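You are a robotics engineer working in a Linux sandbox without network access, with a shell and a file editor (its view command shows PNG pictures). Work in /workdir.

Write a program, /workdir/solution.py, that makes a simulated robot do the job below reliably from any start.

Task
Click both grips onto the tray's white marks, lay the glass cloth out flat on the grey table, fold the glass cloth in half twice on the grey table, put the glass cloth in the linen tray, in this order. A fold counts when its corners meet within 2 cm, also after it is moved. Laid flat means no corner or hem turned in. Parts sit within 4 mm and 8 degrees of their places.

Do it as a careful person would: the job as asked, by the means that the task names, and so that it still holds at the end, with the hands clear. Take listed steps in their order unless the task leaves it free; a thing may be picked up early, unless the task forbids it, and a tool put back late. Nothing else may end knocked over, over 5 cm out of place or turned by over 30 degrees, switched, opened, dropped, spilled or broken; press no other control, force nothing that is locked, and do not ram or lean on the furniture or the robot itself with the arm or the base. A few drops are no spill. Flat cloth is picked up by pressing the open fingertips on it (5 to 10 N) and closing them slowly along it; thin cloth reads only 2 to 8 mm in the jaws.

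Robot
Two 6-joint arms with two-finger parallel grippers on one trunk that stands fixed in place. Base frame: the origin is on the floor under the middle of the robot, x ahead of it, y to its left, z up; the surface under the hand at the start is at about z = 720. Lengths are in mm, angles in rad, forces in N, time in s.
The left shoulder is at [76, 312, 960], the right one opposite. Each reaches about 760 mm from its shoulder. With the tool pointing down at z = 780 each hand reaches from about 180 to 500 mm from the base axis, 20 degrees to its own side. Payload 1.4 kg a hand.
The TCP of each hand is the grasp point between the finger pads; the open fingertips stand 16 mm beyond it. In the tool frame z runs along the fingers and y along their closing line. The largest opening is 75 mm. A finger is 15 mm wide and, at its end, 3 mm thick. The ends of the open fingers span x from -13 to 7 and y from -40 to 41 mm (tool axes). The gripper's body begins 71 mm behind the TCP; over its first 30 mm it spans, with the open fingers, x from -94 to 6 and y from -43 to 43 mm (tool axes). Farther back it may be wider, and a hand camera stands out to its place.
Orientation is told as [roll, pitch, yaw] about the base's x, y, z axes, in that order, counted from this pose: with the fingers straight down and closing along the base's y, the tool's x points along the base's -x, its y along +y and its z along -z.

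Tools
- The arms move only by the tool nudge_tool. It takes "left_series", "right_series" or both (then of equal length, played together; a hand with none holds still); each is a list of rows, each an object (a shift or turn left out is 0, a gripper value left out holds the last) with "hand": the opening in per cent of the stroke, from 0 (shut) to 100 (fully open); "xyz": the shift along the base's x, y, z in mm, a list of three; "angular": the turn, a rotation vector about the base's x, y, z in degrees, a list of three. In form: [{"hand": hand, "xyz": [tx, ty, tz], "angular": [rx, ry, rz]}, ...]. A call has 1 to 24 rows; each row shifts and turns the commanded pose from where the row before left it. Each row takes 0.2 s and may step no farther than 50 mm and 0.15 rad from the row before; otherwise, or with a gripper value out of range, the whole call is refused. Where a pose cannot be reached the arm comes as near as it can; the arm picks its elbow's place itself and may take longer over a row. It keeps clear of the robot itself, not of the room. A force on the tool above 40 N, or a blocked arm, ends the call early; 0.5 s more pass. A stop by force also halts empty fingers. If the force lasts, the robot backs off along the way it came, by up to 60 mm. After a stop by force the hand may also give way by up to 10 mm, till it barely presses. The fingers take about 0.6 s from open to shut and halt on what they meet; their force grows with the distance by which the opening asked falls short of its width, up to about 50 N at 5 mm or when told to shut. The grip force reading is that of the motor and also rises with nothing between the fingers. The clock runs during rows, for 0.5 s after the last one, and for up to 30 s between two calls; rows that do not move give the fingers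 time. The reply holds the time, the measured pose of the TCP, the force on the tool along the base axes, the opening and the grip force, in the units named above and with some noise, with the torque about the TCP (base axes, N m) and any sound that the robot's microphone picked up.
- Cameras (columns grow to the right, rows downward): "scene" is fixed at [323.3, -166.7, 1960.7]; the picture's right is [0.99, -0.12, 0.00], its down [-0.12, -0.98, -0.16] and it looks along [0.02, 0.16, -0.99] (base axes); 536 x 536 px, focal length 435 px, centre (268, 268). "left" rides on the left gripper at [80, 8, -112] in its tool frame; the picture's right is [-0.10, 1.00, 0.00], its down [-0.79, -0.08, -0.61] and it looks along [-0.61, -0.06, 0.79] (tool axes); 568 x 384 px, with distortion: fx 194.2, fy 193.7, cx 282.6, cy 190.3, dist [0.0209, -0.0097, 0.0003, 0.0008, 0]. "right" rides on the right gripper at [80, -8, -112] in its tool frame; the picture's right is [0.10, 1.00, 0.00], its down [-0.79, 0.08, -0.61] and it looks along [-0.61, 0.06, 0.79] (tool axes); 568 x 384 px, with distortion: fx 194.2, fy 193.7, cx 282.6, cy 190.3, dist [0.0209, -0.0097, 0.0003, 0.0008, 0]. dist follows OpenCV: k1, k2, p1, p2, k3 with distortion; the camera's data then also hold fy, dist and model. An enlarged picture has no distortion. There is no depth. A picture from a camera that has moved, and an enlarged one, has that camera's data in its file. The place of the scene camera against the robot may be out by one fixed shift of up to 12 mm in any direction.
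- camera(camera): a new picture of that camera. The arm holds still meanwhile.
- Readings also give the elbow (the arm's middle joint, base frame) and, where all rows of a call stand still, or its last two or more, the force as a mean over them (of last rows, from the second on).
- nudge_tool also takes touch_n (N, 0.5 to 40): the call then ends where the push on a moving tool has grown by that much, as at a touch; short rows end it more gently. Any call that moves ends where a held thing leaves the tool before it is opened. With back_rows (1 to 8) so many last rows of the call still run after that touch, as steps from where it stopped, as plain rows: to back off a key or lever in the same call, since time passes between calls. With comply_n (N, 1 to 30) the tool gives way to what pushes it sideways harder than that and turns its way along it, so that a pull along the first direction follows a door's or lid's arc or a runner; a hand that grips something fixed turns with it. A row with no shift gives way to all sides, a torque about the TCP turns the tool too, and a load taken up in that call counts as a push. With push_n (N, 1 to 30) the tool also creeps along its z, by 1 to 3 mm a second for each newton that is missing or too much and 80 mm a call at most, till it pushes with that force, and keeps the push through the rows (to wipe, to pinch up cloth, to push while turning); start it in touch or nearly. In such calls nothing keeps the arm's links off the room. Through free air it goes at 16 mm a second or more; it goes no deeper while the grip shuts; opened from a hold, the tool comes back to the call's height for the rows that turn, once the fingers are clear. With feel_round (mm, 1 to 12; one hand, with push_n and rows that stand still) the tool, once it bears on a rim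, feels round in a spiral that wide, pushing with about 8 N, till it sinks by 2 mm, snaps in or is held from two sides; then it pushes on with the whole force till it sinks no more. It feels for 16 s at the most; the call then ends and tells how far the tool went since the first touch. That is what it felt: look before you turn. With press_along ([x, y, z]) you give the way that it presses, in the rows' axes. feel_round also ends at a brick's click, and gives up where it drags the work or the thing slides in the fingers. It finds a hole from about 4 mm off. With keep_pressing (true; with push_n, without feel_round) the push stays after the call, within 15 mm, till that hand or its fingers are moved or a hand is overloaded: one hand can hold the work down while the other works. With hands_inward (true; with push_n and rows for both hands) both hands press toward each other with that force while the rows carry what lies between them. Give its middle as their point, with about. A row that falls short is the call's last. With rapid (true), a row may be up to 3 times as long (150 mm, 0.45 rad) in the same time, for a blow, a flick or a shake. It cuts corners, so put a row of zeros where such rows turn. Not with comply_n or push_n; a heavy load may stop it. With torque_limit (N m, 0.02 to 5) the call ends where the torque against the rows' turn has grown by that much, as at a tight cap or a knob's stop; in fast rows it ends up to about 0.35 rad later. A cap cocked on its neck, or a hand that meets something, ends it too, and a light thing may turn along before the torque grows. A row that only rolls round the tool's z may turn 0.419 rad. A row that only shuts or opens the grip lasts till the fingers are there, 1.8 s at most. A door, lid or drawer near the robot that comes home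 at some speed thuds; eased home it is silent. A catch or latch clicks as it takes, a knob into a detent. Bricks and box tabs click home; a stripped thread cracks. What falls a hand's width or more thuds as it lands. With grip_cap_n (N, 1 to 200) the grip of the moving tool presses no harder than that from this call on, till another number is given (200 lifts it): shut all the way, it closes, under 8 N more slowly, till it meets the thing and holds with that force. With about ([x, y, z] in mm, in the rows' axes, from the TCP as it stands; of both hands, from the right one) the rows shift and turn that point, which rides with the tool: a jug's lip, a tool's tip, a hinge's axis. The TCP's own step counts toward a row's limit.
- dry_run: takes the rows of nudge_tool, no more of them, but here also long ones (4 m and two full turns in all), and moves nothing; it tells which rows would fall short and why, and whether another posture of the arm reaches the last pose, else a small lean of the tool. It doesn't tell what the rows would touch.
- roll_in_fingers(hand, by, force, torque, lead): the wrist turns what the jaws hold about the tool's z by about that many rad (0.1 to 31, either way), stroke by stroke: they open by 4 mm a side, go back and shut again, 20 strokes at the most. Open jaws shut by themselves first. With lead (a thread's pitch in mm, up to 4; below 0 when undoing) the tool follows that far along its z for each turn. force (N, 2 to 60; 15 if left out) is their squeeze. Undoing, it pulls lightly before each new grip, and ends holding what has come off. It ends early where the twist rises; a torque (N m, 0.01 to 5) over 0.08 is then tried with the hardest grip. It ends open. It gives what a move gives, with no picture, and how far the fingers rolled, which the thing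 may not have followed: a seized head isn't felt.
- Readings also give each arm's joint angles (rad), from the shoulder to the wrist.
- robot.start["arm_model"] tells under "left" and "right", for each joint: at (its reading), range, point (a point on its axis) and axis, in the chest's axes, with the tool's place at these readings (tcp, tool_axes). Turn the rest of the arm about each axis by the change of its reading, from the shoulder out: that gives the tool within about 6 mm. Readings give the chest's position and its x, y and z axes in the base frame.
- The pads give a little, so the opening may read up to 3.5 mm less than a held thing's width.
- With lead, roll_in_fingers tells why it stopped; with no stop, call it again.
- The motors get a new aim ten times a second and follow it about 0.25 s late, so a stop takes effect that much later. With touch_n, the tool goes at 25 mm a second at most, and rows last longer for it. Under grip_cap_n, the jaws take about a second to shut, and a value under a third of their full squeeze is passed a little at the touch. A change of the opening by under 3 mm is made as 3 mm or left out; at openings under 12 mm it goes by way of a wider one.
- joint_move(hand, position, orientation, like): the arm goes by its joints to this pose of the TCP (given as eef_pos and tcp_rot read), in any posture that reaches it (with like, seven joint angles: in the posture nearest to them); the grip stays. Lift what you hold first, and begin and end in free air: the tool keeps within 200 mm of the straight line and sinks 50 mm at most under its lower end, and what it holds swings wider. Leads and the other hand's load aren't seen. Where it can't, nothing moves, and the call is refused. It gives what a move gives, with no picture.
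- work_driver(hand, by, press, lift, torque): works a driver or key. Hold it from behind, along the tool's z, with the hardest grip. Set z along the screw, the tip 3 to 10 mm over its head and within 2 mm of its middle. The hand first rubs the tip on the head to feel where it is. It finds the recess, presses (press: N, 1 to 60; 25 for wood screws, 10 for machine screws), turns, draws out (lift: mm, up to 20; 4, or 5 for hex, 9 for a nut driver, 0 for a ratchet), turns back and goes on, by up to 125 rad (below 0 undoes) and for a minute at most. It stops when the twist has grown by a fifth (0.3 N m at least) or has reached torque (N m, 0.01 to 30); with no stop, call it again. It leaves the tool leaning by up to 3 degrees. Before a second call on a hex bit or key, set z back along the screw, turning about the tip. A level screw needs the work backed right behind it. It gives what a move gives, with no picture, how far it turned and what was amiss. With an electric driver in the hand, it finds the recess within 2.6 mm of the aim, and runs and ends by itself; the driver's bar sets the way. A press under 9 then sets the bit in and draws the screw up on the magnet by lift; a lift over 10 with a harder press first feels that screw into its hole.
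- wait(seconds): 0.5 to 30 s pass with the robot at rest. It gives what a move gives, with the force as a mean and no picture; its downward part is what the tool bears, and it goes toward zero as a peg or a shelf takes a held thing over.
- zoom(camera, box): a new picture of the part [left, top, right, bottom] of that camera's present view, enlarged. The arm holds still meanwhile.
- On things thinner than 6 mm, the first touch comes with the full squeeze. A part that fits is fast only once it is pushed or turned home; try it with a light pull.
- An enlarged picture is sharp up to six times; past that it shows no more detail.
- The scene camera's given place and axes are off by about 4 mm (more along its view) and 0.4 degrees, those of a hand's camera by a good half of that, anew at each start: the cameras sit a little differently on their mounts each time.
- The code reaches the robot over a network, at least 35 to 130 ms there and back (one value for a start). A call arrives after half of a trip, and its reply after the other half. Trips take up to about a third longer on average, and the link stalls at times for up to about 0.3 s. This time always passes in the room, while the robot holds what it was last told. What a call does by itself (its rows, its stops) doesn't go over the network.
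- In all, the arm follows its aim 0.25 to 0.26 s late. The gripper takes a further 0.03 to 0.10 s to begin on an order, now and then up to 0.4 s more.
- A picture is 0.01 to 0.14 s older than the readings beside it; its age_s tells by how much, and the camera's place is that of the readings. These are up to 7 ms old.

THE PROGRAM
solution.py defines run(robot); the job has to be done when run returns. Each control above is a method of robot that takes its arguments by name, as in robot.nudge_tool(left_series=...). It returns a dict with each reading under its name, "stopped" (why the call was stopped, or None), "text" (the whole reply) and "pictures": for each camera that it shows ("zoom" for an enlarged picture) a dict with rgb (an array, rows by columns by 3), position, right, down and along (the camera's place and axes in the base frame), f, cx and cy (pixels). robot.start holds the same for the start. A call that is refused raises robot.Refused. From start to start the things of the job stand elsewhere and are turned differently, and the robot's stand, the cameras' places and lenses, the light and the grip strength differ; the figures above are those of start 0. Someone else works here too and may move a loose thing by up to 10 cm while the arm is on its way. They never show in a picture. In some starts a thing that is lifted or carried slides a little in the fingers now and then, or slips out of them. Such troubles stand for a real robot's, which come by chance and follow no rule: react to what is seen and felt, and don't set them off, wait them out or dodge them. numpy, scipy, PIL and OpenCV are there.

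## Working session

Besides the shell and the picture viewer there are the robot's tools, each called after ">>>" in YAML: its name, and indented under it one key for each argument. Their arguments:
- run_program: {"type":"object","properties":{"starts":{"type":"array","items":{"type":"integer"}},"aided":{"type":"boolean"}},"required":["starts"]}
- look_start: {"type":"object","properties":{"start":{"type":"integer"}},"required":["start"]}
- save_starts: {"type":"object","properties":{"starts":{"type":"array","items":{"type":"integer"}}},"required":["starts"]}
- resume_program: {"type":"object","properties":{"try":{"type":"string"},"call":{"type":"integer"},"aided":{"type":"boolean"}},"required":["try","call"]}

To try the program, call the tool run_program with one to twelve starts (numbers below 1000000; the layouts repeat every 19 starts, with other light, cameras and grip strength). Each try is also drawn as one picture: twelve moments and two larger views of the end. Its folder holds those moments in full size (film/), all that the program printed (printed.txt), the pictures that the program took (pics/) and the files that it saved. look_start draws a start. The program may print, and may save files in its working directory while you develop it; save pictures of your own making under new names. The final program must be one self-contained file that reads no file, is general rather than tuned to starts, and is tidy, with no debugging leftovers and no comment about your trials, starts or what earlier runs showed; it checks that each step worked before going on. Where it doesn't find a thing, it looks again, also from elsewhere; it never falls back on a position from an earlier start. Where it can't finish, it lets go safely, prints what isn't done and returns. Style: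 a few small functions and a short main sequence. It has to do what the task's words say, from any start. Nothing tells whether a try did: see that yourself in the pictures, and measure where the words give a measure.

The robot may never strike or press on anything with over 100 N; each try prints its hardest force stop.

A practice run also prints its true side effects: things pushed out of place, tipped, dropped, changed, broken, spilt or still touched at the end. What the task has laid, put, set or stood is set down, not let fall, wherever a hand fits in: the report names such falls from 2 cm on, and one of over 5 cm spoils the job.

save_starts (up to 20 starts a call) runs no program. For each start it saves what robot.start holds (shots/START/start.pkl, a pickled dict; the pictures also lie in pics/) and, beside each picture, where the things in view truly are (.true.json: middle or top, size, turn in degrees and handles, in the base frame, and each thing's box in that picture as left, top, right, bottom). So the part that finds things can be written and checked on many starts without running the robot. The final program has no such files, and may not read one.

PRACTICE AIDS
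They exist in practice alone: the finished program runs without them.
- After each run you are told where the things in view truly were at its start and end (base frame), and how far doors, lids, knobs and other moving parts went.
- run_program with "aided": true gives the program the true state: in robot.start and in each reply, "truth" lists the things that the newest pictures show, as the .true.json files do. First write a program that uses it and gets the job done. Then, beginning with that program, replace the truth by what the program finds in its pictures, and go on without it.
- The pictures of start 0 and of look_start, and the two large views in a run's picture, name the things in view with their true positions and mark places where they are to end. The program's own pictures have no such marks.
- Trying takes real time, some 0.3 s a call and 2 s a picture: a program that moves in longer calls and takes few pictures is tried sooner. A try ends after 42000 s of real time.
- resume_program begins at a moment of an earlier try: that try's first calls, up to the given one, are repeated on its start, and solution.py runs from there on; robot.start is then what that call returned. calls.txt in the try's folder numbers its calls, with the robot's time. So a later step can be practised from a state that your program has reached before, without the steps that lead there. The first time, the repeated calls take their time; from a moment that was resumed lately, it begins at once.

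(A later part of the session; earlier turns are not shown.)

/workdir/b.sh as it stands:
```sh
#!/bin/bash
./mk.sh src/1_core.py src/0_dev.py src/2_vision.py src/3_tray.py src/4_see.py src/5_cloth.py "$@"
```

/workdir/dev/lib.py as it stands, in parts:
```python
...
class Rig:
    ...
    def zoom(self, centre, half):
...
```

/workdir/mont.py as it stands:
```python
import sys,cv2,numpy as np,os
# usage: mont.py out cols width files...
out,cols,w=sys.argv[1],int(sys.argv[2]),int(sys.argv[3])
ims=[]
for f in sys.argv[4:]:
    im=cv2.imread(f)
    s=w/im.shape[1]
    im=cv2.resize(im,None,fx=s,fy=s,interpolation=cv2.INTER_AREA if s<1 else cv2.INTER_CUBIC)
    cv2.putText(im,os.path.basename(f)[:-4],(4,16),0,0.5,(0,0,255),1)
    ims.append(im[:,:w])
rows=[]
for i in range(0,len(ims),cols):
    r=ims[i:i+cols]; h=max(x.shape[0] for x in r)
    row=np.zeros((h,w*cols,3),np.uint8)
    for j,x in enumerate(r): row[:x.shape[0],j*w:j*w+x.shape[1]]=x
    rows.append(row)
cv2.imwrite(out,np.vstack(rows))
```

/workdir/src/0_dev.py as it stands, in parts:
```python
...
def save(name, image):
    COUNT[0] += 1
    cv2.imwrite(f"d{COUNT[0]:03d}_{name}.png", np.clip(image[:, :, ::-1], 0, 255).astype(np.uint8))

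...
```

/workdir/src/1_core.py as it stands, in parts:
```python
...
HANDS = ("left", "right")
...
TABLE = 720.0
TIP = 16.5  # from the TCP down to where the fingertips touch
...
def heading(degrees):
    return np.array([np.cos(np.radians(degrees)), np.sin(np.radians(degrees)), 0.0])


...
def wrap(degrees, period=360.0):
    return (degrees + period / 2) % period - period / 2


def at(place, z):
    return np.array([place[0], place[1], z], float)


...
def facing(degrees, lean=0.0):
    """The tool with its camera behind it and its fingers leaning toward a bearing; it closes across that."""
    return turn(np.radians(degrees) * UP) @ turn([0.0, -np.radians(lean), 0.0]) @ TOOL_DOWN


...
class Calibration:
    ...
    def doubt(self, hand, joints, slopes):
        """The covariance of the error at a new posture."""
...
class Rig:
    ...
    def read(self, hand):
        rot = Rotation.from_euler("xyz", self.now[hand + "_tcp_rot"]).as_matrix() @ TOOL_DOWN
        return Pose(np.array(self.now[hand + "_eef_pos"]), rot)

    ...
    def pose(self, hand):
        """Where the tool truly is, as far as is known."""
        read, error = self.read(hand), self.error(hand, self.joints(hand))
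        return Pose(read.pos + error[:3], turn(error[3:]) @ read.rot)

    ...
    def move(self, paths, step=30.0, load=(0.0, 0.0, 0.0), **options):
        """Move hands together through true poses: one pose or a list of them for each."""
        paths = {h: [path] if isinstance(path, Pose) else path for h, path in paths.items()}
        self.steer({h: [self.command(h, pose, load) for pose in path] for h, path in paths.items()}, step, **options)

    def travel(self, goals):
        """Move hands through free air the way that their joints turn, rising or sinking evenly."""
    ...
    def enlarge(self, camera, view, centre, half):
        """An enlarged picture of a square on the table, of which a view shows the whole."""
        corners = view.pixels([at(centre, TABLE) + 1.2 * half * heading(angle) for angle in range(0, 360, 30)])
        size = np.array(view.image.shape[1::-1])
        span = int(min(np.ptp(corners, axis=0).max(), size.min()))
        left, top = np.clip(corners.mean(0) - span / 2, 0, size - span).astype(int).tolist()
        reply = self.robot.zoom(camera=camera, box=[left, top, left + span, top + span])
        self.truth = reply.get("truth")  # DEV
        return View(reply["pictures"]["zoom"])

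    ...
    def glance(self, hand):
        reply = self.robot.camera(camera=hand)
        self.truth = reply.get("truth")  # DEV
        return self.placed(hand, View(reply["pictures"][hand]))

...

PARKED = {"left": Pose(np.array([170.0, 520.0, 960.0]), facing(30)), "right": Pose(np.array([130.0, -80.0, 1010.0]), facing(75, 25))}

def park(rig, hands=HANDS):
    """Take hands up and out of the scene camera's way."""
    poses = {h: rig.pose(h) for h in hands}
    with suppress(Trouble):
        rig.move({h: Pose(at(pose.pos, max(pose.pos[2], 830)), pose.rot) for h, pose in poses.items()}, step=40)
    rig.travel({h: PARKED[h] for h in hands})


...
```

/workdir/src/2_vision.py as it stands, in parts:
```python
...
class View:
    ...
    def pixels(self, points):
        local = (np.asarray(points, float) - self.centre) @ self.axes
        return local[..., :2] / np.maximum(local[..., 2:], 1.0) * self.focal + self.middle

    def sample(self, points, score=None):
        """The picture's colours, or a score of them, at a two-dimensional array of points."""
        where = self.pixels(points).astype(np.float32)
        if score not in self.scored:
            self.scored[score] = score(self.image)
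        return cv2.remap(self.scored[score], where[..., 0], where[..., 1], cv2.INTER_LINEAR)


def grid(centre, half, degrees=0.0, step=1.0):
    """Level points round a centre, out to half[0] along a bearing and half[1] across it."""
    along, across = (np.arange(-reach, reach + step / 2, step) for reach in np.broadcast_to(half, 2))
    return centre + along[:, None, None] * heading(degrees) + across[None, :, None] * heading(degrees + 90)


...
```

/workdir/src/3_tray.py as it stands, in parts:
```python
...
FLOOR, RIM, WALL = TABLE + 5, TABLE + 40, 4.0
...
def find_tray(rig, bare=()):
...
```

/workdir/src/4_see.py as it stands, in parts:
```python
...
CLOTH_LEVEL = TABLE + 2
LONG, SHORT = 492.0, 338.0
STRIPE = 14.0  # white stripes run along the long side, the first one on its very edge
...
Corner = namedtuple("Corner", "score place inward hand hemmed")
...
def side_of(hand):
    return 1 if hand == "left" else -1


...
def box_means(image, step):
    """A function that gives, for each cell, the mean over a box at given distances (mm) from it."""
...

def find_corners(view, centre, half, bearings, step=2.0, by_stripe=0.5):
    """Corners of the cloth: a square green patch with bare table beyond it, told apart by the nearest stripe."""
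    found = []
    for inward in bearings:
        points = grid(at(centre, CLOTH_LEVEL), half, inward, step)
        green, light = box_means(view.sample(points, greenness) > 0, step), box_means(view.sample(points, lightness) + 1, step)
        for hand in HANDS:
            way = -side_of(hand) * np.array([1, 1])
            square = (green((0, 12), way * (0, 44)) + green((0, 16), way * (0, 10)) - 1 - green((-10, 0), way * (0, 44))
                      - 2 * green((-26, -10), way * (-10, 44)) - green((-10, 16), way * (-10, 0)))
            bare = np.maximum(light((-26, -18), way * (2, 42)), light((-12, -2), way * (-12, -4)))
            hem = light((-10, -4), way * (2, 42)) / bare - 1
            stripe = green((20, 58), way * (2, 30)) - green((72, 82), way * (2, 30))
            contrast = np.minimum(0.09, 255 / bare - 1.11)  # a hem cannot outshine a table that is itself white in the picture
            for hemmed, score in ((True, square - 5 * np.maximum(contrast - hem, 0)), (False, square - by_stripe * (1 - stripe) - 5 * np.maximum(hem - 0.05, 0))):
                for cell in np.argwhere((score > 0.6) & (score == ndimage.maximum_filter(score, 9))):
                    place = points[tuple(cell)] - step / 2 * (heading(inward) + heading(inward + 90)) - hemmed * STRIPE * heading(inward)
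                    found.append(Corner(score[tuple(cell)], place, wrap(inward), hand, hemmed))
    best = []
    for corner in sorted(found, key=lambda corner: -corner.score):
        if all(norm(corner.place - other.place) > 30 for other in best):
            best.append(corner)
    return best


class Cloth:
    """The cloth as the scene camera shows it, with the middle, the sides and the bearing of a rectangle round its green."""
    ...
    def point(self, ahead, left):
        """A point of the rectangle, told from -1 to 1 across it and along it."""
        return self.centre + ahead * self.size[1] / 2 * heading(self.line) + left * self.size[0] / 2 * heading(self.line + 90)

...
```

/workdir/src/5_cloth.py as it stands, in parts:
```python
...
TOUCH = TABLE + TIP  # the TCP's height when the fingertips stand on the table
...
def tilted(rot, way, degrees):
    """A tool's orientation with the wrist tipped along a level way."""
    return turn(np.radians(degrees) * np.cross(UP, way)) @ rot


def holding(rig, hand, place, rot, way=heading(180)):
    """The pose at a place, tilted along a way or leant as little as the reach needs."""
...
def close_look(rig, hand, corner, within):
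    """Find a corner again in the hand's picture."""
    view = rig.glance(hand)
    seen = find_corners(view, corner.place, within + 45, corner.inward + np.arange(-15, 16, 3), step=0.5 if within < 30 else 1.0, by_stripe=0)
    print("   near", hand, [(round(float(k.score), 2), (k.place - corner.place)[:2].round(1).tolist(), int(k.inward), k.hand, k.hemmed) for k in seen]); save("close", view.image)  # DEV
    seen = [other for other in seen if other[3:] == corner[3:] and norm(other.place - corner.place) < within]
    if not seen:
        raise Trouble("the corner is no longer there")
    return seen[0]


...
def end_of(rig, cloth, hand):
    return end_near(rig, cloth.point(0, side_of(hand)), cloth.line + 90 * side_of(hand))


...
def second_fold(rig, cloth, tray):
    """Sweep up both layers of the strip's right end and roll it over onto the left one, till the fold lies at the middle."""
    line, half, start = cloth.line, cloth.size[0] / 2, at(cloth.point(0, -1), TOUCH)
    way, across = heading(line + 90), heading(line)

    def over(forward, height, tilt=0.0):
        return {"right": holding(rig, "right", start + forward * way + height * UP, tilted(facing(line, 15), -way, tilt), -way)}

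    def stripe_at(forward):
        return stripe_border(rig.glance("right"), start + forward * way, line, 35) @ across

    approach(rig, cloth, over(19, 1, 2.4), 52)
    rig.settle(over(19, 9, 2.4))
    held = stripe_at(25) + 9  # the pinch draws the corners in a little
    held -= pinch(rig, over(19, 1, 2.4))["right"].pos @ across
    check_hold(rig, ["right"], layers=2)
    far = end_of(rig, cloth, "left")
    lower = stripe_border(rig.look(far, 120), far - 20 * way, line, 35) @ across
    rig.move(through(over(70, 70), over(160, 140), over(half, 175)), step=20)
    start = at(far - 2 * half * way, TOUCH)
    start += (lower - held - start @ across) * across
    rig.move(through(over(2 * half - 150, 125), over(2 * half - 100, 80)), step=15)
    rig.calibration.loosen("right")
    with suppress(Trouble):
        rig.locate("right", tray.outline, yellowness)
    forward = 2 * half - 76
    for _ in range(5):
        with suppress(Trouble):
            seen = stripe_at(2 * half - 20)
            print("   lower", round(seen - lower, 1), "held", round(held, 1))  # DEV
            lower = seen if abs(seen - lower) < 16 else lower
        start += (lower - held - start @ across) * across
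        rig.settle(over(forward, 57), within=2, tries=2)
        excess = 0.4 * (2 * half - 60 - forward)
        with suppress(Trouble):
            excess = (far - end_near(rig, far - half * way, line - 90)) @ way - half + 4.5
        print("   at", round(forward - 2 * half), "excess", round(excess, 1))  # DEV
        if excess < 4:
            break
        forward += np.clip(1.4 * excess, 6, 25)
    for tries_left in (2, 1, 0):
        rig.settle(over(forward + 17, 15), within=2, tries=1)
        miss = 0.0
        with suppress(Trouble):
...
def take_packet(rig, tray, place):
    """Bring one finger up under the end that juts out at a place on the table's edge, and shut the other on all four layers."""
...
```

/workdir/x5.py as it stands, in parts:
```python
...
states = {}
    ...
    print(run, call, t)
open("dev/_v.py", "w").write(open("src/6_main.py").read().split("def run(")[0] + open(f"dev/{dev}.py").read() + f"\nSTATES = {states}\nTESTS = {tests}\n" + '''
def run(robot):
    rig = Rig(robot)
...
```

```bash
cd /workdir && python3 - <<'E'
s=open('src/1_core.py').read()
s=s.replace("facing(75, 25))}","facing(75, 14))}")
open('src/1_core.py','w').write(s)
s=open('src/4_see.py').read()
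old=s[s.index("def find_corners("):s.index("    best = []")]
new='''def find_corners(view, centre, half, bearings, step=2.0, doubt=1.0):
    """Corners of the cloth: a square green patch with bare table beyond it. A hem that does not show costs at most a doubt."""
    found = []
    for inward in bearings:
        points = grid(at(centre, CLOTH_LEVEL), half, inward, step)
        green, light = box_means(view.sample(points, greenness) > 0, step), box_means(view.sample(points, lightness) + 1, step)
        for hand in HANDS:
            way = -side_of(hand) * np.array([1, 1])
            square = (green((0, 12), way * (0, 44)) + green((0, 16), way * (0, 10)) - 1 - green((-10, 0), way * (0, 44))
                      - 2 * green((-26, -10), way * (-10, 44)) - green((-10, 16), way * (-10, 0)))
            bare = np.maximum(light((-26, -18), way * (2, 42)), light((-12, -2), way * (-12, -4)))
            hem = light((-10, -4), way * (2, 42)) / bare - 1
            stripe = green((20, 58), way * (2, 30)) - green((72, 82), way * (2, 30))
            contrast = np.minimum(0.09, 255 / bare - 1.11)  # a hem cannot outshine a table that is itself white in the picture
            for hemmed, score in ((True, square - np.clip(5 * (contrast - hem), 0, doubt)), (False, square - (1 - stripe) / 2 - 5 * np.maximum(hem - 0.05, 0))):
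                for cell in np.argwhere((score > 0.6) & (score == ndimage.maximum_filter(score, 9))):
                    place = points[tuple(cell)] - step / 2 * (heading(inward) + heading(inward + 90)) - hemmed * STRIPE * heading(inward)
                    found.append(Corner(score[tuple(cell)], place, wrap(inward), hand, hemmed))
'''
s=s.replace(old,new)
open('src/4_see.py','w').write(s)
s=open('src/5_cloth.py').read()
s=s.replace("by_stripe=0)","doubt=0.08)")
s=s.replace('''    line, half, start = cloth.line, cloth.size[0] / 2, at(cloth.point(0, -1), TOUCH)
''','''    line, start = cloth.line, at(end_of(rig, cloth, "right"), TOUCH)
''')
s=s.replace("over(19, ","over(15.5, ").replace("stripe_at(25)","stripe_at(22)").replace("2 * half","LONG").replace("over(half, 175)","over(LONG / 2, 175)")
s=s.replace("far - half * way, line - 90)) @ way - half + 4.5","far - LONG / 2 * way, line - 90)) @ way - LONG / 2 + 1.5")
open('src/5_cloth.py','w').write(s)
E
grep -n "half\b" src/5_cloth.py | grep -v '"""'; for s in 82 83 90; do grep "box" runs/165_start$s/log.txt | tail -1; done
cat > dev/g1.py <<'E'
EDGES = {}
def watch(rig, tray, tag):
    view = rig.glance("right")
    c = view.pixels(tray.point(-50, 14, FLOOR + 90)); l, t = int(np.clip(c[0] - 130, 0, 308)), int(np.clip(c[1] - 90, 0, 204))
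    save("side", rig.robot.zoom(camera="right", box=[l, t, l + 260, t + 180])["pictures"]["zoom"]["rgb"][::-1, ::-1])

def lay(rig, tray, path, last=85, side=True):
    start, hem = rig.pose("left").pos, heading(0) @ rig.pose("left").rot
    lean = np.degrees(np.arctan2(hem[2], -hem[0]))
    def carried(place, degrees, tilt=-8):
        ahead = heading(degrees + 90)
        return holding(rig, "left", place, tilted(facing(degrees, lean), ahead, tilt), ahead)
    def over(along, height, tilt=-8):
        return carried(tray.point(along, 14, FLOOR + TIP + height), tray.yaw - 90, tilt)
    rig.move({"left": [carried(start + (0, -18, 14), 0, 20), carried(start + (0, -36, 25), 0)]}, step=15)
    rig.move({"left": [carried(start + (0, -90, 110), 0), carried(at(start + (0, -160, 0), TOUCH + 200), 0),
                       carried(at(start + (0, -180, 0), TOUCH + 295), -30), over(-130, 295), over(-146, 245)]}, step=20)
    if side:
        rig.travel({"right": holding(rig, "right", tray.point(-90, -290, 830), facing(75, 30))})
        watch(rig, tray, "hang")
        for stage in path:
            rig.move({"left": over(*stage)}, step=14); watch(rig, tray, "")
    else:
        rig.move({"left": [over(*stage) for stage in path]}, step=14)
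    rig.move({"left": [over(last + opening / 2, 18) for opening in (14, 26)]}, openings=(14, 26))
    rig.move({"left": [over(last + 35, 18), over(last + 38, 45), over(last + 30, 90)]}, step=15)
    park(rig)

OLD = [(-105, 218), (-78, 201), (-52, 185), (-11, 137), (30, 90), (73, 40), (85, 18)]
def stow(rig, path=OLD, before=None, **k):
    tray, cloth = find_tray(rig), Cloth(rig)
    if before: before(rig, cloth); cloth = Cloth(rig)
    take_packet(rig, tray, at((cloth.centre[0] - 12, EDGES[rig.name]), TABLE))
    lay(rig, tray, path, **k)
    Cloth(rig)
E
python3 - <<'E'
s=open('/workdir/x5.py').read()
if "EDGES" not in s:
    s=s.replace('''f"\\nSTATES = {states}''','''f"\\nEDGES = { {r: float([l for l in open(f'runs/{r}/log.txt') if l.startswith('   box')][-1].split()[-1]) for r, _ in states.values()} }\\nSTATES = {states}''')
    open('/workdir/x5.py','w').write(s)
E
./x5.py g1 "stow" 165_start82:447 165_start83:418 165_start90:458
```

```text
   box [625.1 399.1 722. ] [246.9 156.3] -89.4 folds 3 edge 516.2511103680803
   box [656.8 353.1 722. ] [261.2 159. ] 87.6 folds 3 edge 472.9182908979806
   box [629.6 307.  722. ] [257.5 160.8] 88.1 folds 3 edge 426.8731759245067
165_start82 447 419.6
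165_start83 418 386.0
165_start90 458 447.3
built
```

>>> resume_program:
  try: "165_start83"
  call: 418
  aided: true

```text
start 83: the program ran to its end; ended at 443 s after 56 calls; force stops 0; side effects: none; picture: runs/166_start83/film.png
truly, at the start (base frame, mm): linen tray middle [392.0, 319.0, 740.0], turned -91.0 degrees; tray grip middle [343.0, 340.0, 736.0], turned -91.0 degrees; tray grip middle [442.0, 298.0, 736.0], turned -91.0 degrees; glass cloth middle [439.0, -218.0, 738.0], its own corners [[384.0, -104.0, 721.0], [526.0, -128.0, 721.0], [432.0, -250.0, 743.0], [275.0, -310.0, 722.0]], 30% lying open; grey table top [547.0, -11.0, 720.0], turned -90.0 degrees; linen tray top [392.0, 319.0, 725.0], turned -1.0 degrees
truly, at the end (base frame, mm): linen tray middle [639.0, 345.0, 740.0], turned -90.0 degrees; tray grip middle [476.0, 346.0, 759.0], turned -90.0 degrees; tray grip middle [802.0, 344.0, 759.0], turned -90.0 degrees; glass cloth middle [655.0, 357.0, 729.0], its own corners [[782.0, 439.0, 731.0], [780.0, 430.0, 726.0], [765.0, 431.0, 732.0], [769.0, 435.0, 730.0]], 26% lying open; grey table top [547.0, -11.0, 720.0], turned -90.0 degrees; linen tray top [639.0, 345.0, 725.0], turned 0.0 degrees
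```

```bash
cd /workdir; python3 mont.py m.png 4 450 runs/166_start83/d*_side.png
```

```text
(no output)
```

View /workdir/m.png

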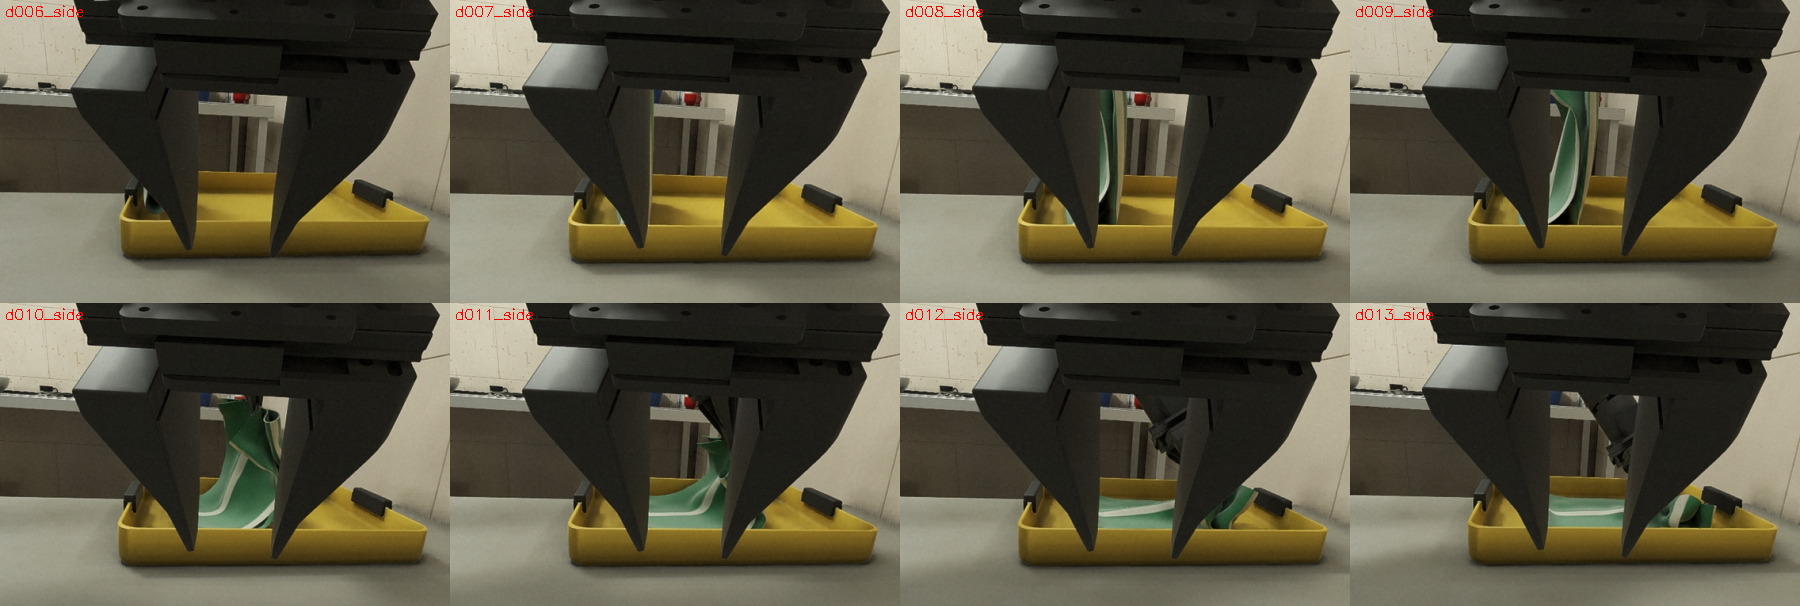

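```bash
cd /workdir && sed -i 's/rig.travel({"right": holding(rig, "right", tray.point(-90, -290, 830), facing(75, 30))})/rig.jaws(["right"], 0); rig.travel({"right": holding(rig, "right", tray.point(-50, -280, 900), facing(42, 40))})/; s/l + 260, t + 180/l + 220, t + 180/; s/c\[0\] - 130, 0, 308/c[0] - 110, 0, 348/' dev/g1.py && ./x5.py g1 "lambda rig: stow(rig, [(-148,226),(-115,212),(-70,197),(-20,175),(20,135),(50,90),(75,45),(85,18)])" 165_start82:447 165_start83:418 165_start90:458
```

```text
165_start82 447 419.6
165_start83 418 386.0
165_start90 458 447.3
built
```

>>> resume_program:
  try: "165_start83"
  call: 418
  aided: true

```text
start 83: the program ran to its end; ended at 445 s after 60 calls; force stops 0; side effects: none; picture: runs/167_start83/film.png
truly, at the start (base frame, mm): linen tray middle [392.0, 319.0, 740.0], turned -91.0 degrees; tray grip middle [343.0, 340.0, 736.0], turned -91.0 degrees; tray grip middle [442.0, 298.0, 736.0], turned -91.0 degrees; glass cloth middle [439.0, -218.0, 738.0], its own corners [[384.0, -104.0, 721.0], [526.0, -128.0, 721.0], [432.0, -250.0, 743.0], [275.0, -310.0, 722.0]], 30% lying open; grey table top [547.0, -11.0, 720.0], turned -90.0 degrees; linen tray top [392.0, 319.0, 725.0], turned -1.0 degrees
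truly, at the end (base frame, mm): linen tray middle [639.0, 345.0, 740.0], turned -90.0 degrees; tray grip middle [476.0, 346.0, 759.0], turned -90.0 degrees; tray grip middle [802.0, 344.0, 759.0], turned -90.0 degrees; glass cloth middle [654.0, 359.0, 729.0], its own corners [[773.0, 442.0, 726.0], [773.0, 431.0, 726.0], [766.0, 435.0, 731.0], [771.0, 439.0, 728.0]], 26% lying open; grey table top [547.0, -11.0, 720.0], turned -90.0 degrees; linen tray top [639.0, 345.0, 725.0], turned 0.0 degrees
```

```bash
cd /workdir; python3 mont.py m.png 5 380 runs/167_start83/d*_side.png $(ls runs/167_start83/d*_cloth.png | tail -1)
```

```text
(no output)
```

View /workdir/m.png

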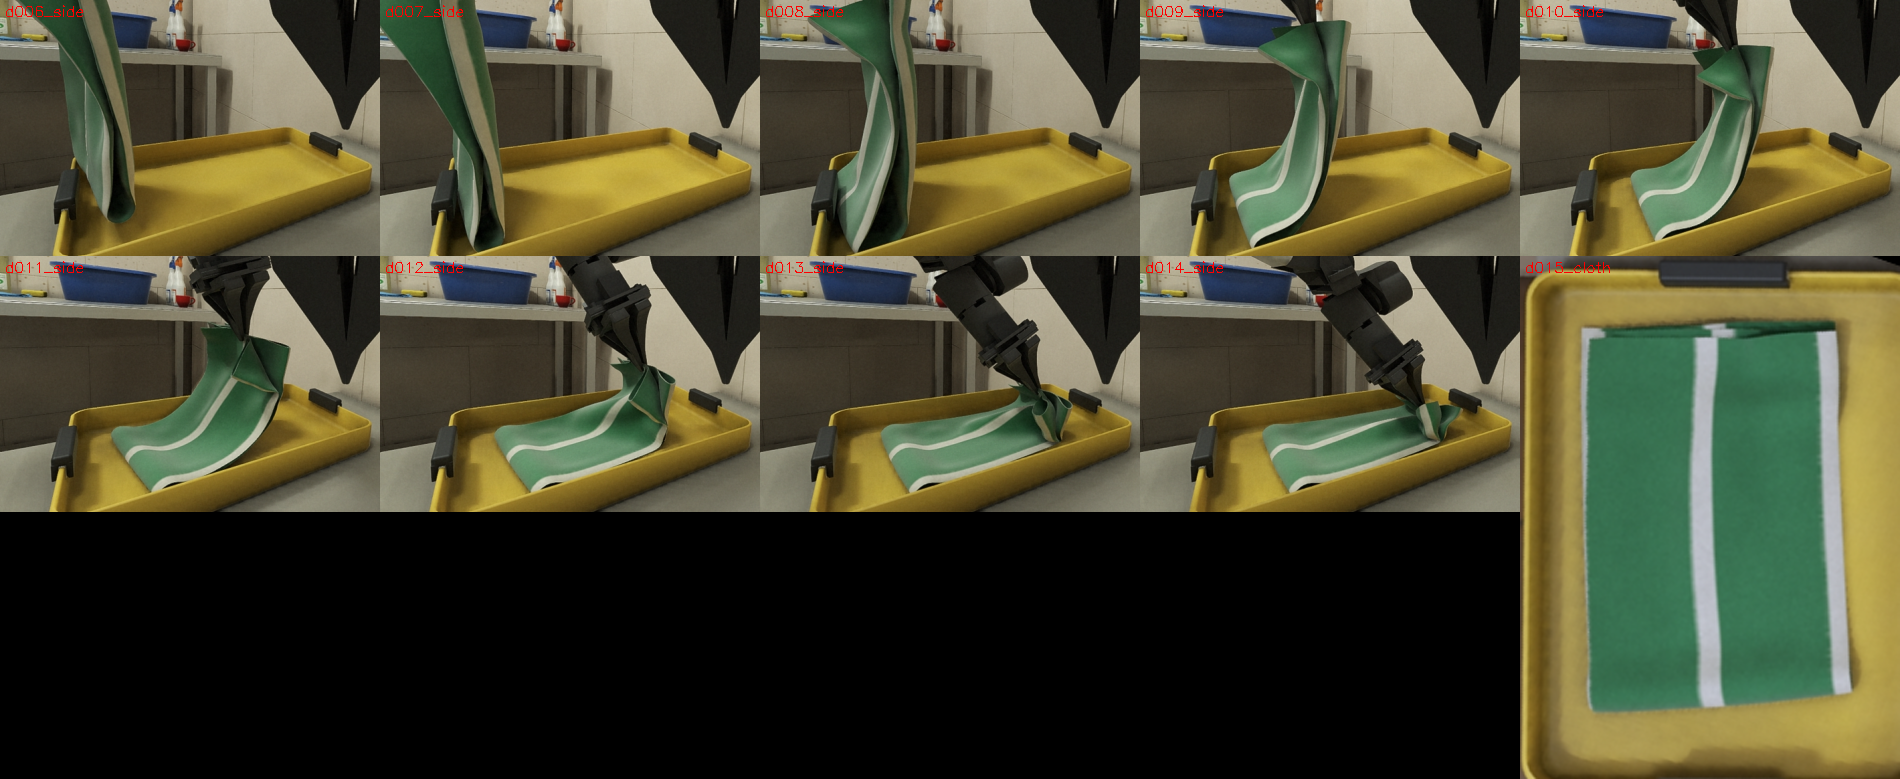

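```bash
cd /workdir && wc -l src/*.py && cat src/6_main.py && cat src/1_core.py
```

```text
   71 src/0_dev.py
  357 src/1_core.py
  140 src/2_vision.py
  267 src/3_tray.py
  106 src/4_see.py
  540 src/5_cloth.py
   79 src/6_main.py
 1560 total


# ---------------------------------------------------------------- the job

def make_room(rig):
    """Slide the tray away along the table's left edge; gives that edge's y."""
    tray = find_tray(rig)
    edge = left_edge(rig, tray)
    print("   edges", edge, [(t["top"][0] - 390, t["top"][1] + 475) for t in true_things(rig, "grey table")])  # DEV
    sight_tray(rig, tray)
    bring_tray(rig, Tray(np.array([LANE + 276, min(edge - 132, 378)]), 0.0, ()))
    return edge


def fold_and_stow(rig, edge, folds=0):
    """Look at the cloth and take the step that its shape calls for, till it lies folded in the tray."""
    spreads = 0  # DEV
    for _ in range(16):
        try:
            tray, cloth = find_tray(rig), Cloth(rig)
            dump(rig)  # DEV
            middle = min(-45, tray.right_edge() - 290)
            print("   box", cloth.centre, cloth.size, round(cloth.line, 1), "folds", folds, "edge", edge)  # DEV
            if tray.level_under(cloth.centre) == FLOOR:
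                return
            if folds >= 2 and cloth.measures(PACKET, 30):
                print("   rolled", rolled_back(cloth))  # DEV
                if folds == 2 and rolled_back(cloth) > 48:
                    print("STEP unroll")  # DEV
                    unrolls = locals().get("unrolls", 0) + 1  # DEV
                    if unrolls > 3: break  # DEV
                    unroll(rig, cloth)
                elif folds == 2:
                    folds = 3
                    print("STEP uncurl")  # DEV
                    uncurl(rig, cloth)
                elif cloth.point(0, 1)[1] < edge + 14:
                    print("STEP slide")  # DEV
                    slide_to_edge(rig, cloth, edge)
                else:
                    print("STEP stow")  # DEV
                    stows = locals().get("stows", 0) + 1  # DEV
                    if stows > 2: break  # DEV
                    take_packet(rig, tray, at((cloth.centre[0] - 12, edge), TABLE))
                    lay_in_tray(rig, tray)
            elif folds and cloth.measures(STRIP, 18):
                folds = 2
                print("STEP fold2")  # DEV
                second_fold(rig, cloth, tray)
            elif lies_flat(rig, cloth):
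                folds = 1
                print("STEP fold1")  # DEV
                first_fold(rig, cloth, middle)
            else:
                spreads += 1  # DEV
                if spreads > 3: break  # DEV
                folds = 0
                print("STEP spread")  # DEV
                spread_further(rig, cloth, middle)
        except Trouble as trouble:
            print(f"Looking again: {trouble}.")
            if "no two corners" in str(trouble): break  # DEV
            set_down(rig)
    raise Trouble("the cloth is not folded in the tray")


def run(robot):
    rig = Rig(robot)
    try:
        park(rig)
        home = find_tray(rig)
        fit_grips(rig)
        fold_and_stow(rig, make_room(rig))
        print("STEP home")  # DEV
        bring_tray(rig, home)
        Cloth(rig)  # DEV
    except Trouble as trouble:
        builtins.print("FAILED", trouble)  # DEV
        let_go(rig, HANDS)
"""Click two grips onto a tray, spread a glass cloth, fold it twice and lay it in the tray.

All places are in the frame of the scene camera's picture. The hand cameras are matched against what
that picture shows, and a running estimate of the arms' joint errors turns such places into commands.
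"""
import copy
from collections import namedtuple
from contextlib import suppress
from itertools import product

import cv2
import numpy as np
from scipy import ndimage
from scipy.spatial import cKDTree
from scipy.spatial.transform import Rotation

np.set_printoptions(precision=1, suppress=True, linewidth=170)  # DEV
HANDS = ("left", "right")
UP = np.array([0.0, 0.0, 1.0])
TOOL_DOWN = np.diag([-1.0, 1.0, -1.0])
TABLE = 720.0
TIP = 16.5  # from the TCP down to where the fingertips touch
STROKE = 75.0
TRUNK = 238.0  # how far ahead an upright wrist has to stay to clear the robot
JOINT_STIFFNESS = np.array([70.0, 70.0, 70.0, 8.7, 8.7, 8.7])  # N m per rad

Pose = namedtuple("Pose", "pos rot")
norm = np.linalg.norm


class Trouble(Exception):
    """A step did not go as planned."""


# ---------------------------------------------------------------- geometry

def unit(vector):
    return np.asarray(vector, float) / (norm(vector) + 1e-12)


def turn(rotation_vector):
    return cv2.Rodrigues(np.asarray(rotation_vector, float))[0]


def turn_between(start, end):
    return Rotation.from_matrix(end @ start.T).as_rotvec()


def heading(degrees):
    return np.array([np.cos(np.radians(degrees)), np.sin(np.radians(degrees)), 0.0])


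def bearing(vector):
    return np.degrees(np.arctan2(vector[1], vector[0]))


def wrap(degrees, period=360.0):
    return (degrees + period / 2) % period - period / 2


def at(place, z):
    return np.array([place[0], place[1], z], float)


def raised(pose, height):
    return Pose(pose.pos + height * UP, pose.rot)


def facing(degrees, lean=0.0):
    """The tool with its camera behind it and its fingers leaning toward a bearing; it closes across that."""
    return turn(np.radians(degrees) * UP) @ turn([0.0, -np.radians(lean), 0.0]) @ TOOL_DOWN


# ---------------------------------------------------------------- the robot

class Arm:
    """Kinematics of one arm."""

    def __init__(self, model, chest):
        self.real = [i for i, axis in enumerate(model["axis"]) if norm(axis) > 0.5]
        self.home = np.array(model["at"])[self.real]
        self.low, self.high = np.array(model["range"])[self.real].T
        self.points = np.array(model["point"])[self.real] + chest
        self.axes = np.array([unit(model["axis"][i]) for i in self.real])
        self.tool = Pose(np.array(model["tcp"]) + chest, np.array(model["tool_axes"]).T)

    def forward(self, joints):
        """The tool's pose, and its shift and turn per rad of each joint."""
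        rot, shift, points, axes = np.eye(3), np.zeros(3), [], []
        for axis, point, angle in zip(self.axes, self.points, joints - self.home):
            points.append(rot @ point + shift)
            axes.append(rot @ axis)
            step = turn(axis * angle)
            shift, rot = shift + rot @ (point - step @ point), rot @ step
        pose = Pose(rot @ self.tool.pos + shift, rot @ self.tool.rot)
        return pose, np.vstack([np.cross(axes, pose.pos - np.array(points)).T, np.array(axes).T])

    def solve(self, pose, margin=0.0):
        """The joint angles that come nearest to a pose, and whether they reach it."""
        low, high = self.low + margin * np.array([1, 1, 5, 1, 1, 1]), self.high - margin
        scale = np.repeat([1.0, 200.0], 3)
        joints = self.home.copy()
        for _ in range(25):
            now, slopes = self.forward(joints)
            miss, slopes = scale * np.r_[pose.pos - now.pos, turn_between(now.rot, pose.rot)], scale[:, None] * slopes
            if norm(miss) < 0.3:
                return joints, True
            step = np.linalg.solve(slopes.T @ slopes + 30 * np.eye(6), slopes.T @ miss)
            joints = np.clip(joints + step * min(1.0, 0.5 / np.abs(step).max()), low, high)
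        return joints, False


class Calibration:
    """A Kalman filter for both arms' joint errors and the scene camera's shift."""

    FIRST = np.radians([0.7, 0.7, 1.0, 2.5, 2.0, 2.5])
    DRIFT = np.radians([0.25, 0.25, 0.35, 0.9, 0.6, 0.6])
    PLAY = np.radians([3.5, 2.0, 1.0])

    def __init__(self):
        self.state = np.zeros(15)
        self.spread = np.diag(np.r_[self.FIRST, self.FIRST, 9.0, 9.0, 1.5] ** 2)
        self.posture = {}

    @staticmethod
    def effect(hand, slopes):
        blocks = [slopes * (hand == other) for other in HANDS]
        return np.hstack(blocks + [np.eye(6, 3)])

    def error(self, hand, slopes):
        return self.effect(hand, slopes) @ self.state

    def doubt(self, hand, joints, slopes):
        """The covariance of the error at a new posture."""
        share = min(1.0, 0.1 + norm(joints - self.posture.get(hand, joints)))
        self.posture[hand] = joints
        own = np.arange(6) + 6 * HANDS.index(hand)
        self.spread[own, own] += share * self.DRIFT ** 2
        effect = self.effect(hand, slopes)
        return effect @ self.spread @ effect.T

    def loosen(self, hand):
        """Allow for the play in a wrist that has been swung far round."""
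        wrist = np.arange(3, 6) + 6 * HANDS.index(hand)
        self.spread[wrist, wrist] += self.PLAY ** 2

    def learn(self, hand, slopes, change, before, after):
        gain = self.spread @ self.effect(hand, slopes).T @ np.linalg.inv(before)
        self.state += gain @ change
        self.spread -= gain @ (before - after) @ gain.T


class Rig:
    """The robot with its commanded poses, its latest readings and its calibration."""

    def __init__(self, robot):
        self.robot, self.now = robot, robot.start
        if "left_eef_pos" not in self.now:  # DEV
            self.now = robot.wait(seconds=0.5)  # DEV
        if "scene" not in robot.start["pictures"]:  # DEV
            robot.start["pictures"]["scene"] = robot.camera(camera="scene")["pictures"]["scene"]  # DEV
        self.scene = View(robot.start["pictures"]["scene"])
        self.arms = {h: Arm(robot.start["arm_model"][h], np.array(self.now["chest position"])) for h in HANDS}
        self.aim = {h: self.read(h) for h in HANDS}
        self.trim = {h: np.zeros(6) for h in HANDS}  # what the joints' sag and friction take from a command just now
        self.jolted = set()  # hands whose command is not known well since a stop
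        self.mount = {h: np.zeros(3) for h in HANDS}  # how far each camera sits off its given place, in tool axes
        self.clicks = 0
        self.calibration = Calibration()

    def read(self, hand):
        rot = Rotation.from_euler("xyz", self.now[hand + "_tcp_rot"]).as_matrix() @ TOOL_DOWN
        return Pose(np.array(self.now[hand + "_eef_pos"]), rot)

    def joints(self, hand):
        return np.array(self.now[hand + "_joint angles"])[self.arms[hand].real]

    def width(self, hand):
        return self.now[hand + "_grip_width"]

    def error(self, hand, joints):
        return self.calibration.error(hand, self.arms[hand].forward(joints)[1])

    def pose(self, hand):
        """Where the tool truly is, as far as is known."""
        read, error = self.read(hand), self.error(hand, self.joints(hand))
        return Pose(read.pos + error[:3], turn(error[3:]) @ read.rot)

    def command(self, hand, pose, load=(0.0, 0.0, 0.0)):
        """The command that brings the tool truly to a pose, also where a load (N) acts on its fingertips."""
        arm = self.arms[hand]
        slopes = arm.forward(arm.solve(pose)[0])[1]
        torques = slopes.T @ np.r_[load, np.cross(-TIP * UP, load)] / 1000
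        change = self.trim[hand] - self.calibration.error(hand, slopes) - slopes @ (torques / JOINT_STIFFNESS)
        return Pose(pose.pos + change[:3], turn(change[3:]) @ pose.rot)

    def reaches(self, hand, pose, load=(0.0, 0.0, 0.0)):
        goal = self.command(hand, pose, load)
        overhang = 42 * max(0.0, -goal.rot[0, 0]) + 105 * min(goal.rot[0, 2], 0.55)
        beside = abs((goal.pos + goal.rot @ (94, 0, -112))[1]) > 520  # the camera is past the trunk's end
        return (beside or goal.pos[0] - overhang > TRUNK) and self.arms[hand].solve(goal, 0.08)[1]

    def play(self, rows, **options):
        """Send rows; a stop, a slip or a row that falls short is trouble."""
        for first in range(0, len(next(iter(rows.values()))), 24):
            self.now = self.robot.nudge_tool(**{h + "_series": r[first:first + 24] for h, r in rows.items()}, **options)
            notes(self.now)  # DEV
            self.clicks += any(line.startswith("heard") and ("snap" in line or "click" in line) for line in self.now["text"].splitlines())
            if self.now["stopped"] or "out of reach" in self.now["text"]:
                self.aim.update({h: self.read(h) for h in rows})
                self.jolted.update(rows)
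                raise Trouble(self.now["stopped"] or "a place is out of reach")

    def steer(self, paths, step=30.0, openings=(), **options):
        """Play paths of commanded poses, at most step mm a row, with an opening of the jaws for each pose if given."""
        rows = {h: [] for h in paths}
        for index, goals in enumerate(zip(*paths.values())):
            legs = {h: (goal.pos - self.aim[h].pos, turn_between(self.aim[h].rot, goal.rot)) for h, goal in zip(paths, goals)}
            count = int(max(max(norm(shift) / step, norm(spin) / min(0.14, 0.006 * step)) for shift, spin in legs.values())) + 1
            jaws = {"hand": 100 * openings[index] / STROKE} if len(openings) else {}
            for hand, (shift, spin) in legs.items():
                rows[hand] += [{"xyz": (shift / count).tolist(), "angular": np.degrees(spin / count).tolist(), **jaws}] * count
            self.aim.update(zip(paths, goals))
        self.play(rows, **options)

    def move(self, paths, step=30.0, load=(0.0, 0.0, 0.0), **options):
        """Move hands together through true poses: one pose or a list of them for each."""
        paths = {h: [path] if isinstance(path, Pose) else path for h, path in paths.items()}
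        self.steer({h: [self.command(h, pose, load) for pose in path] for h, path in paths.items()}, step, **options)

    def travel(self, goals):
        """Move hands through free air the way that their joints turn, rising or sinking evenly."""
        paths = {}
        for hand, goal in goals.items():
            arm, start = self.arms[hand], self.pose(hand)
            self.trim[hand] = np.zeros(6)
            if hand in self.jolted:
                self.jolted.remove(hand)
                self.aim[hand] = self.read(hand)
            first, last = arm.solve(start)[0], arm.solve(goal)[0]
            between = {share: arm.forward(first + share * (last - first))[0] for share in (0.25, 0.5, 0.75)}
            paths[hand] = [Pose(at(pose.pos, start.pos[2] + share * (goal.pos - start.pos)[2]), pose.rot) for share, pose in between.items()] + [goal]
        self.move(paths, step=48)

    def settle(self, goals, within=1.0, tries=4):
        """Go to poses in free air and work off what the soft joints fall short of them."""
        self.move(goals, step=15)
        for _ in range(tries):
            misses = {h: np.r_[goal.pos - self.pose(h).pos, turn_between(self.pose(h).rot, goal.rot)] for h, goal in goals.items()}
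            if all(norm(miss[:3]) < within and norm(miss[3:]) < 0.009 * within for miss in misses.values()):
                return
            for hand, miss in misses.items():
                self.trim[hand] += 0.9 * miss
            self.move(goals)

    def press(self, goals, force):
        """Bear down on what the tools rest on at these poses, without skidding."""
        self.move(goals, step=7, load=force * UP)

    def rests_at(self, hand, goal, fingers=2):
        """Correct the calibration by a tool that rests at a goal's height, and on two fingers at its slope; gives by how much it was off."""
        joints, pose = self.joints(hand), self.pose(hand)
        slopes = self.arms[hand].forward(joints)[1]
        before = self.calibration.doubt(hand, joints, slopes)
        felt = np.array([np.r_[UP, 0, 0, 0], np.r_[0, 0, 0, np.cross(pose.rot[:, 1], UP)]])
        miss = np.array([goal.pos[2] - pose.pos[2], goal.rot[2, 1] - pose.rot[2, 1]])
        gain = before @ felt.T @ np.linalg.inv(felt @ before @ felt.T + np.diag([0.4, 0.002 if fingers == 2 else 1.0]) ** 2)
        self.calibration.learn(hand, slopes, gain @ miss, before, before - gain @ felt @ before)
        return miss

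    def unload(self, hands):
        """Take the push off the tools, so that they cannot spring forward."""
        with suppress(Trouble):
            self.steer({h: [raised(self.read(h), 2)] for h in hands}, step=20)

    def jaws(self, hands, *openings, **options):
        self.play({h: [{"hand": 100 * mm / STROKE} for mm in openings] for h in hands}, **options)

    def enlarge(self, camera, view, centre, half):
        """An enlarged picture of a square on the table, of which a view shows the whole."""
        corners = view.pixels([at(centre, TABLE) + 1.2 * half * heading(angle) for angle in range(0, 360, 30)])
        size = np.array(view.image.shape[1::-1])
        span = int(min(np.ptp(corners, axis=0).max(), size.min()))
        left, top = np.clip(corners.mean(0) - span / 2, 0, size - span).astype(int).tolist()
        reply = self.robot.zoom(camera=camera, box=[left, top, left + span, top + span])
        self.truth = reply.get("truth")  # DEV
        return View(reply["pictures"]["zoom"])

    def look(self, centre, half):
        return self.enlarge("scene", self.scene, centre, half)

    def placed(self, hand, view):
        """A picture of a hand's camera, placed where that camera truly is."""
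        read = self.read(hand)
        view = view.moved(read.pos, np.r_[read.rot @ self.mount[hand], 0, 0, 0])
        return view.moved(read.pos, self.error(hand, self.joints(hand)))

    def glance(self, hand):
        reply = self.robot.camera(camera=hand)
        self.truth = reply.get("truth")  # DEV
        return self.placed(hand, View(reply["pictures"][hand]))

    def peer(self, hand, centre, half):
        return self.placed(hand, self.enlarge(hand, self.glance(hand), centre, half))

    def sight_fingers(self, hand):
        """Learn how a camera sits on its hand from where it shows the tip of the shut fingers."""
        self.jaws([hand], 0)
        view, pose, steps = self.glance(hand), self.pose(hand), np.arange(-12, 12.1, 0.25)
        tip, across = pose.pos + pose.rot @ [5.0, 0.0, 15.3], pose.rot[:, 1]
        down = np.cross(unit(tip - view.centre), across)
        light = view.sample(tip + steps[:, None, None] * down + steps[None, :, None] * across).max(-1)
        dark = biggest(light < np.sqrt(np.percentile(light, 2) * np.median(light)))
        top = np.argmax(dark.sum(1) > 8)
        end = dark[top + 6:top + 18]
        print("   fingers", hand, steps[top], (end * steps).sum() / end.sum(), end.sum() / 48)  # DEV
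        if abs(steps[top]) < 7 and 3.5 < end.sum() / 48 < 6.5:
            self.mount[hand] -= (steps[top] * down + (end * steps).sum() / end.sum() * across) @ pose.rot

    def locate(self, hand, outline, colour):
        """Correct the calibration by matching a hand's picture to a known outline; gives the corrected picture."""
        view, pose, joints = self.glance(hand), self.pose(hand), self.joints(hand)
        places, normals = borders(colour(view.image))
        clear = clear_of_fingers(view, pose, self.width(hand), places)
        slopes = self.arms[hand].forward(joints)[1]
        before = self.calibration.doubt(hand, joints, slopes)
        points, tangents = outline(view)
        change, after, fitted = align(places[clear], normals[clear], lambda change: drawn(view.moved(pose.pos, change), points, tangents), before)
        show_fit(self, hand, view.moved(pose.pos, change), points, change, after, fitted, clear.sum(), before)  # DEV
        if fitted < 60 or change @ np.linalg.solve(before, change) > 45:
            raise Trouble("the hand camera does not see things where they were")
        self.calibration.learn(hand, slopes, change, before, after)
        return view.moved(pose.pos, change)



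PARKED = {"left": Pose(np.array([170.0, 520.0, 960.0]), facing(30)), "right": Pose(np.array([130.0, -80.0, 1010.0]), facing(75, 14))}


def park(rig, hands=HANDS):
    """Take hands up and out of the scene camera's way."""
    poses = {h: rig.pose(h) for h in hands}
    with suppress(Trouble):
        rig.move({h: Pose(at(pose.pos, max(pose.pos[2], 830)), pose.rot) for h, pose in poses.items()}, step=40)
    rig.travel({h: PARKED[h] for h in hands})


def let_go(rig, hands):
    """Open hands where they are, and park them."""
    opening = max(40, *(rig.width(h) for h in hands))
    for _ in range(4):
        rig.unload(hands)
        with suppress(Trouble):
            rig.jaws(hands, opening)
        if min(rig.width(h) for h in hands) > opening - 5:
            break
    park(rig, hands)
```

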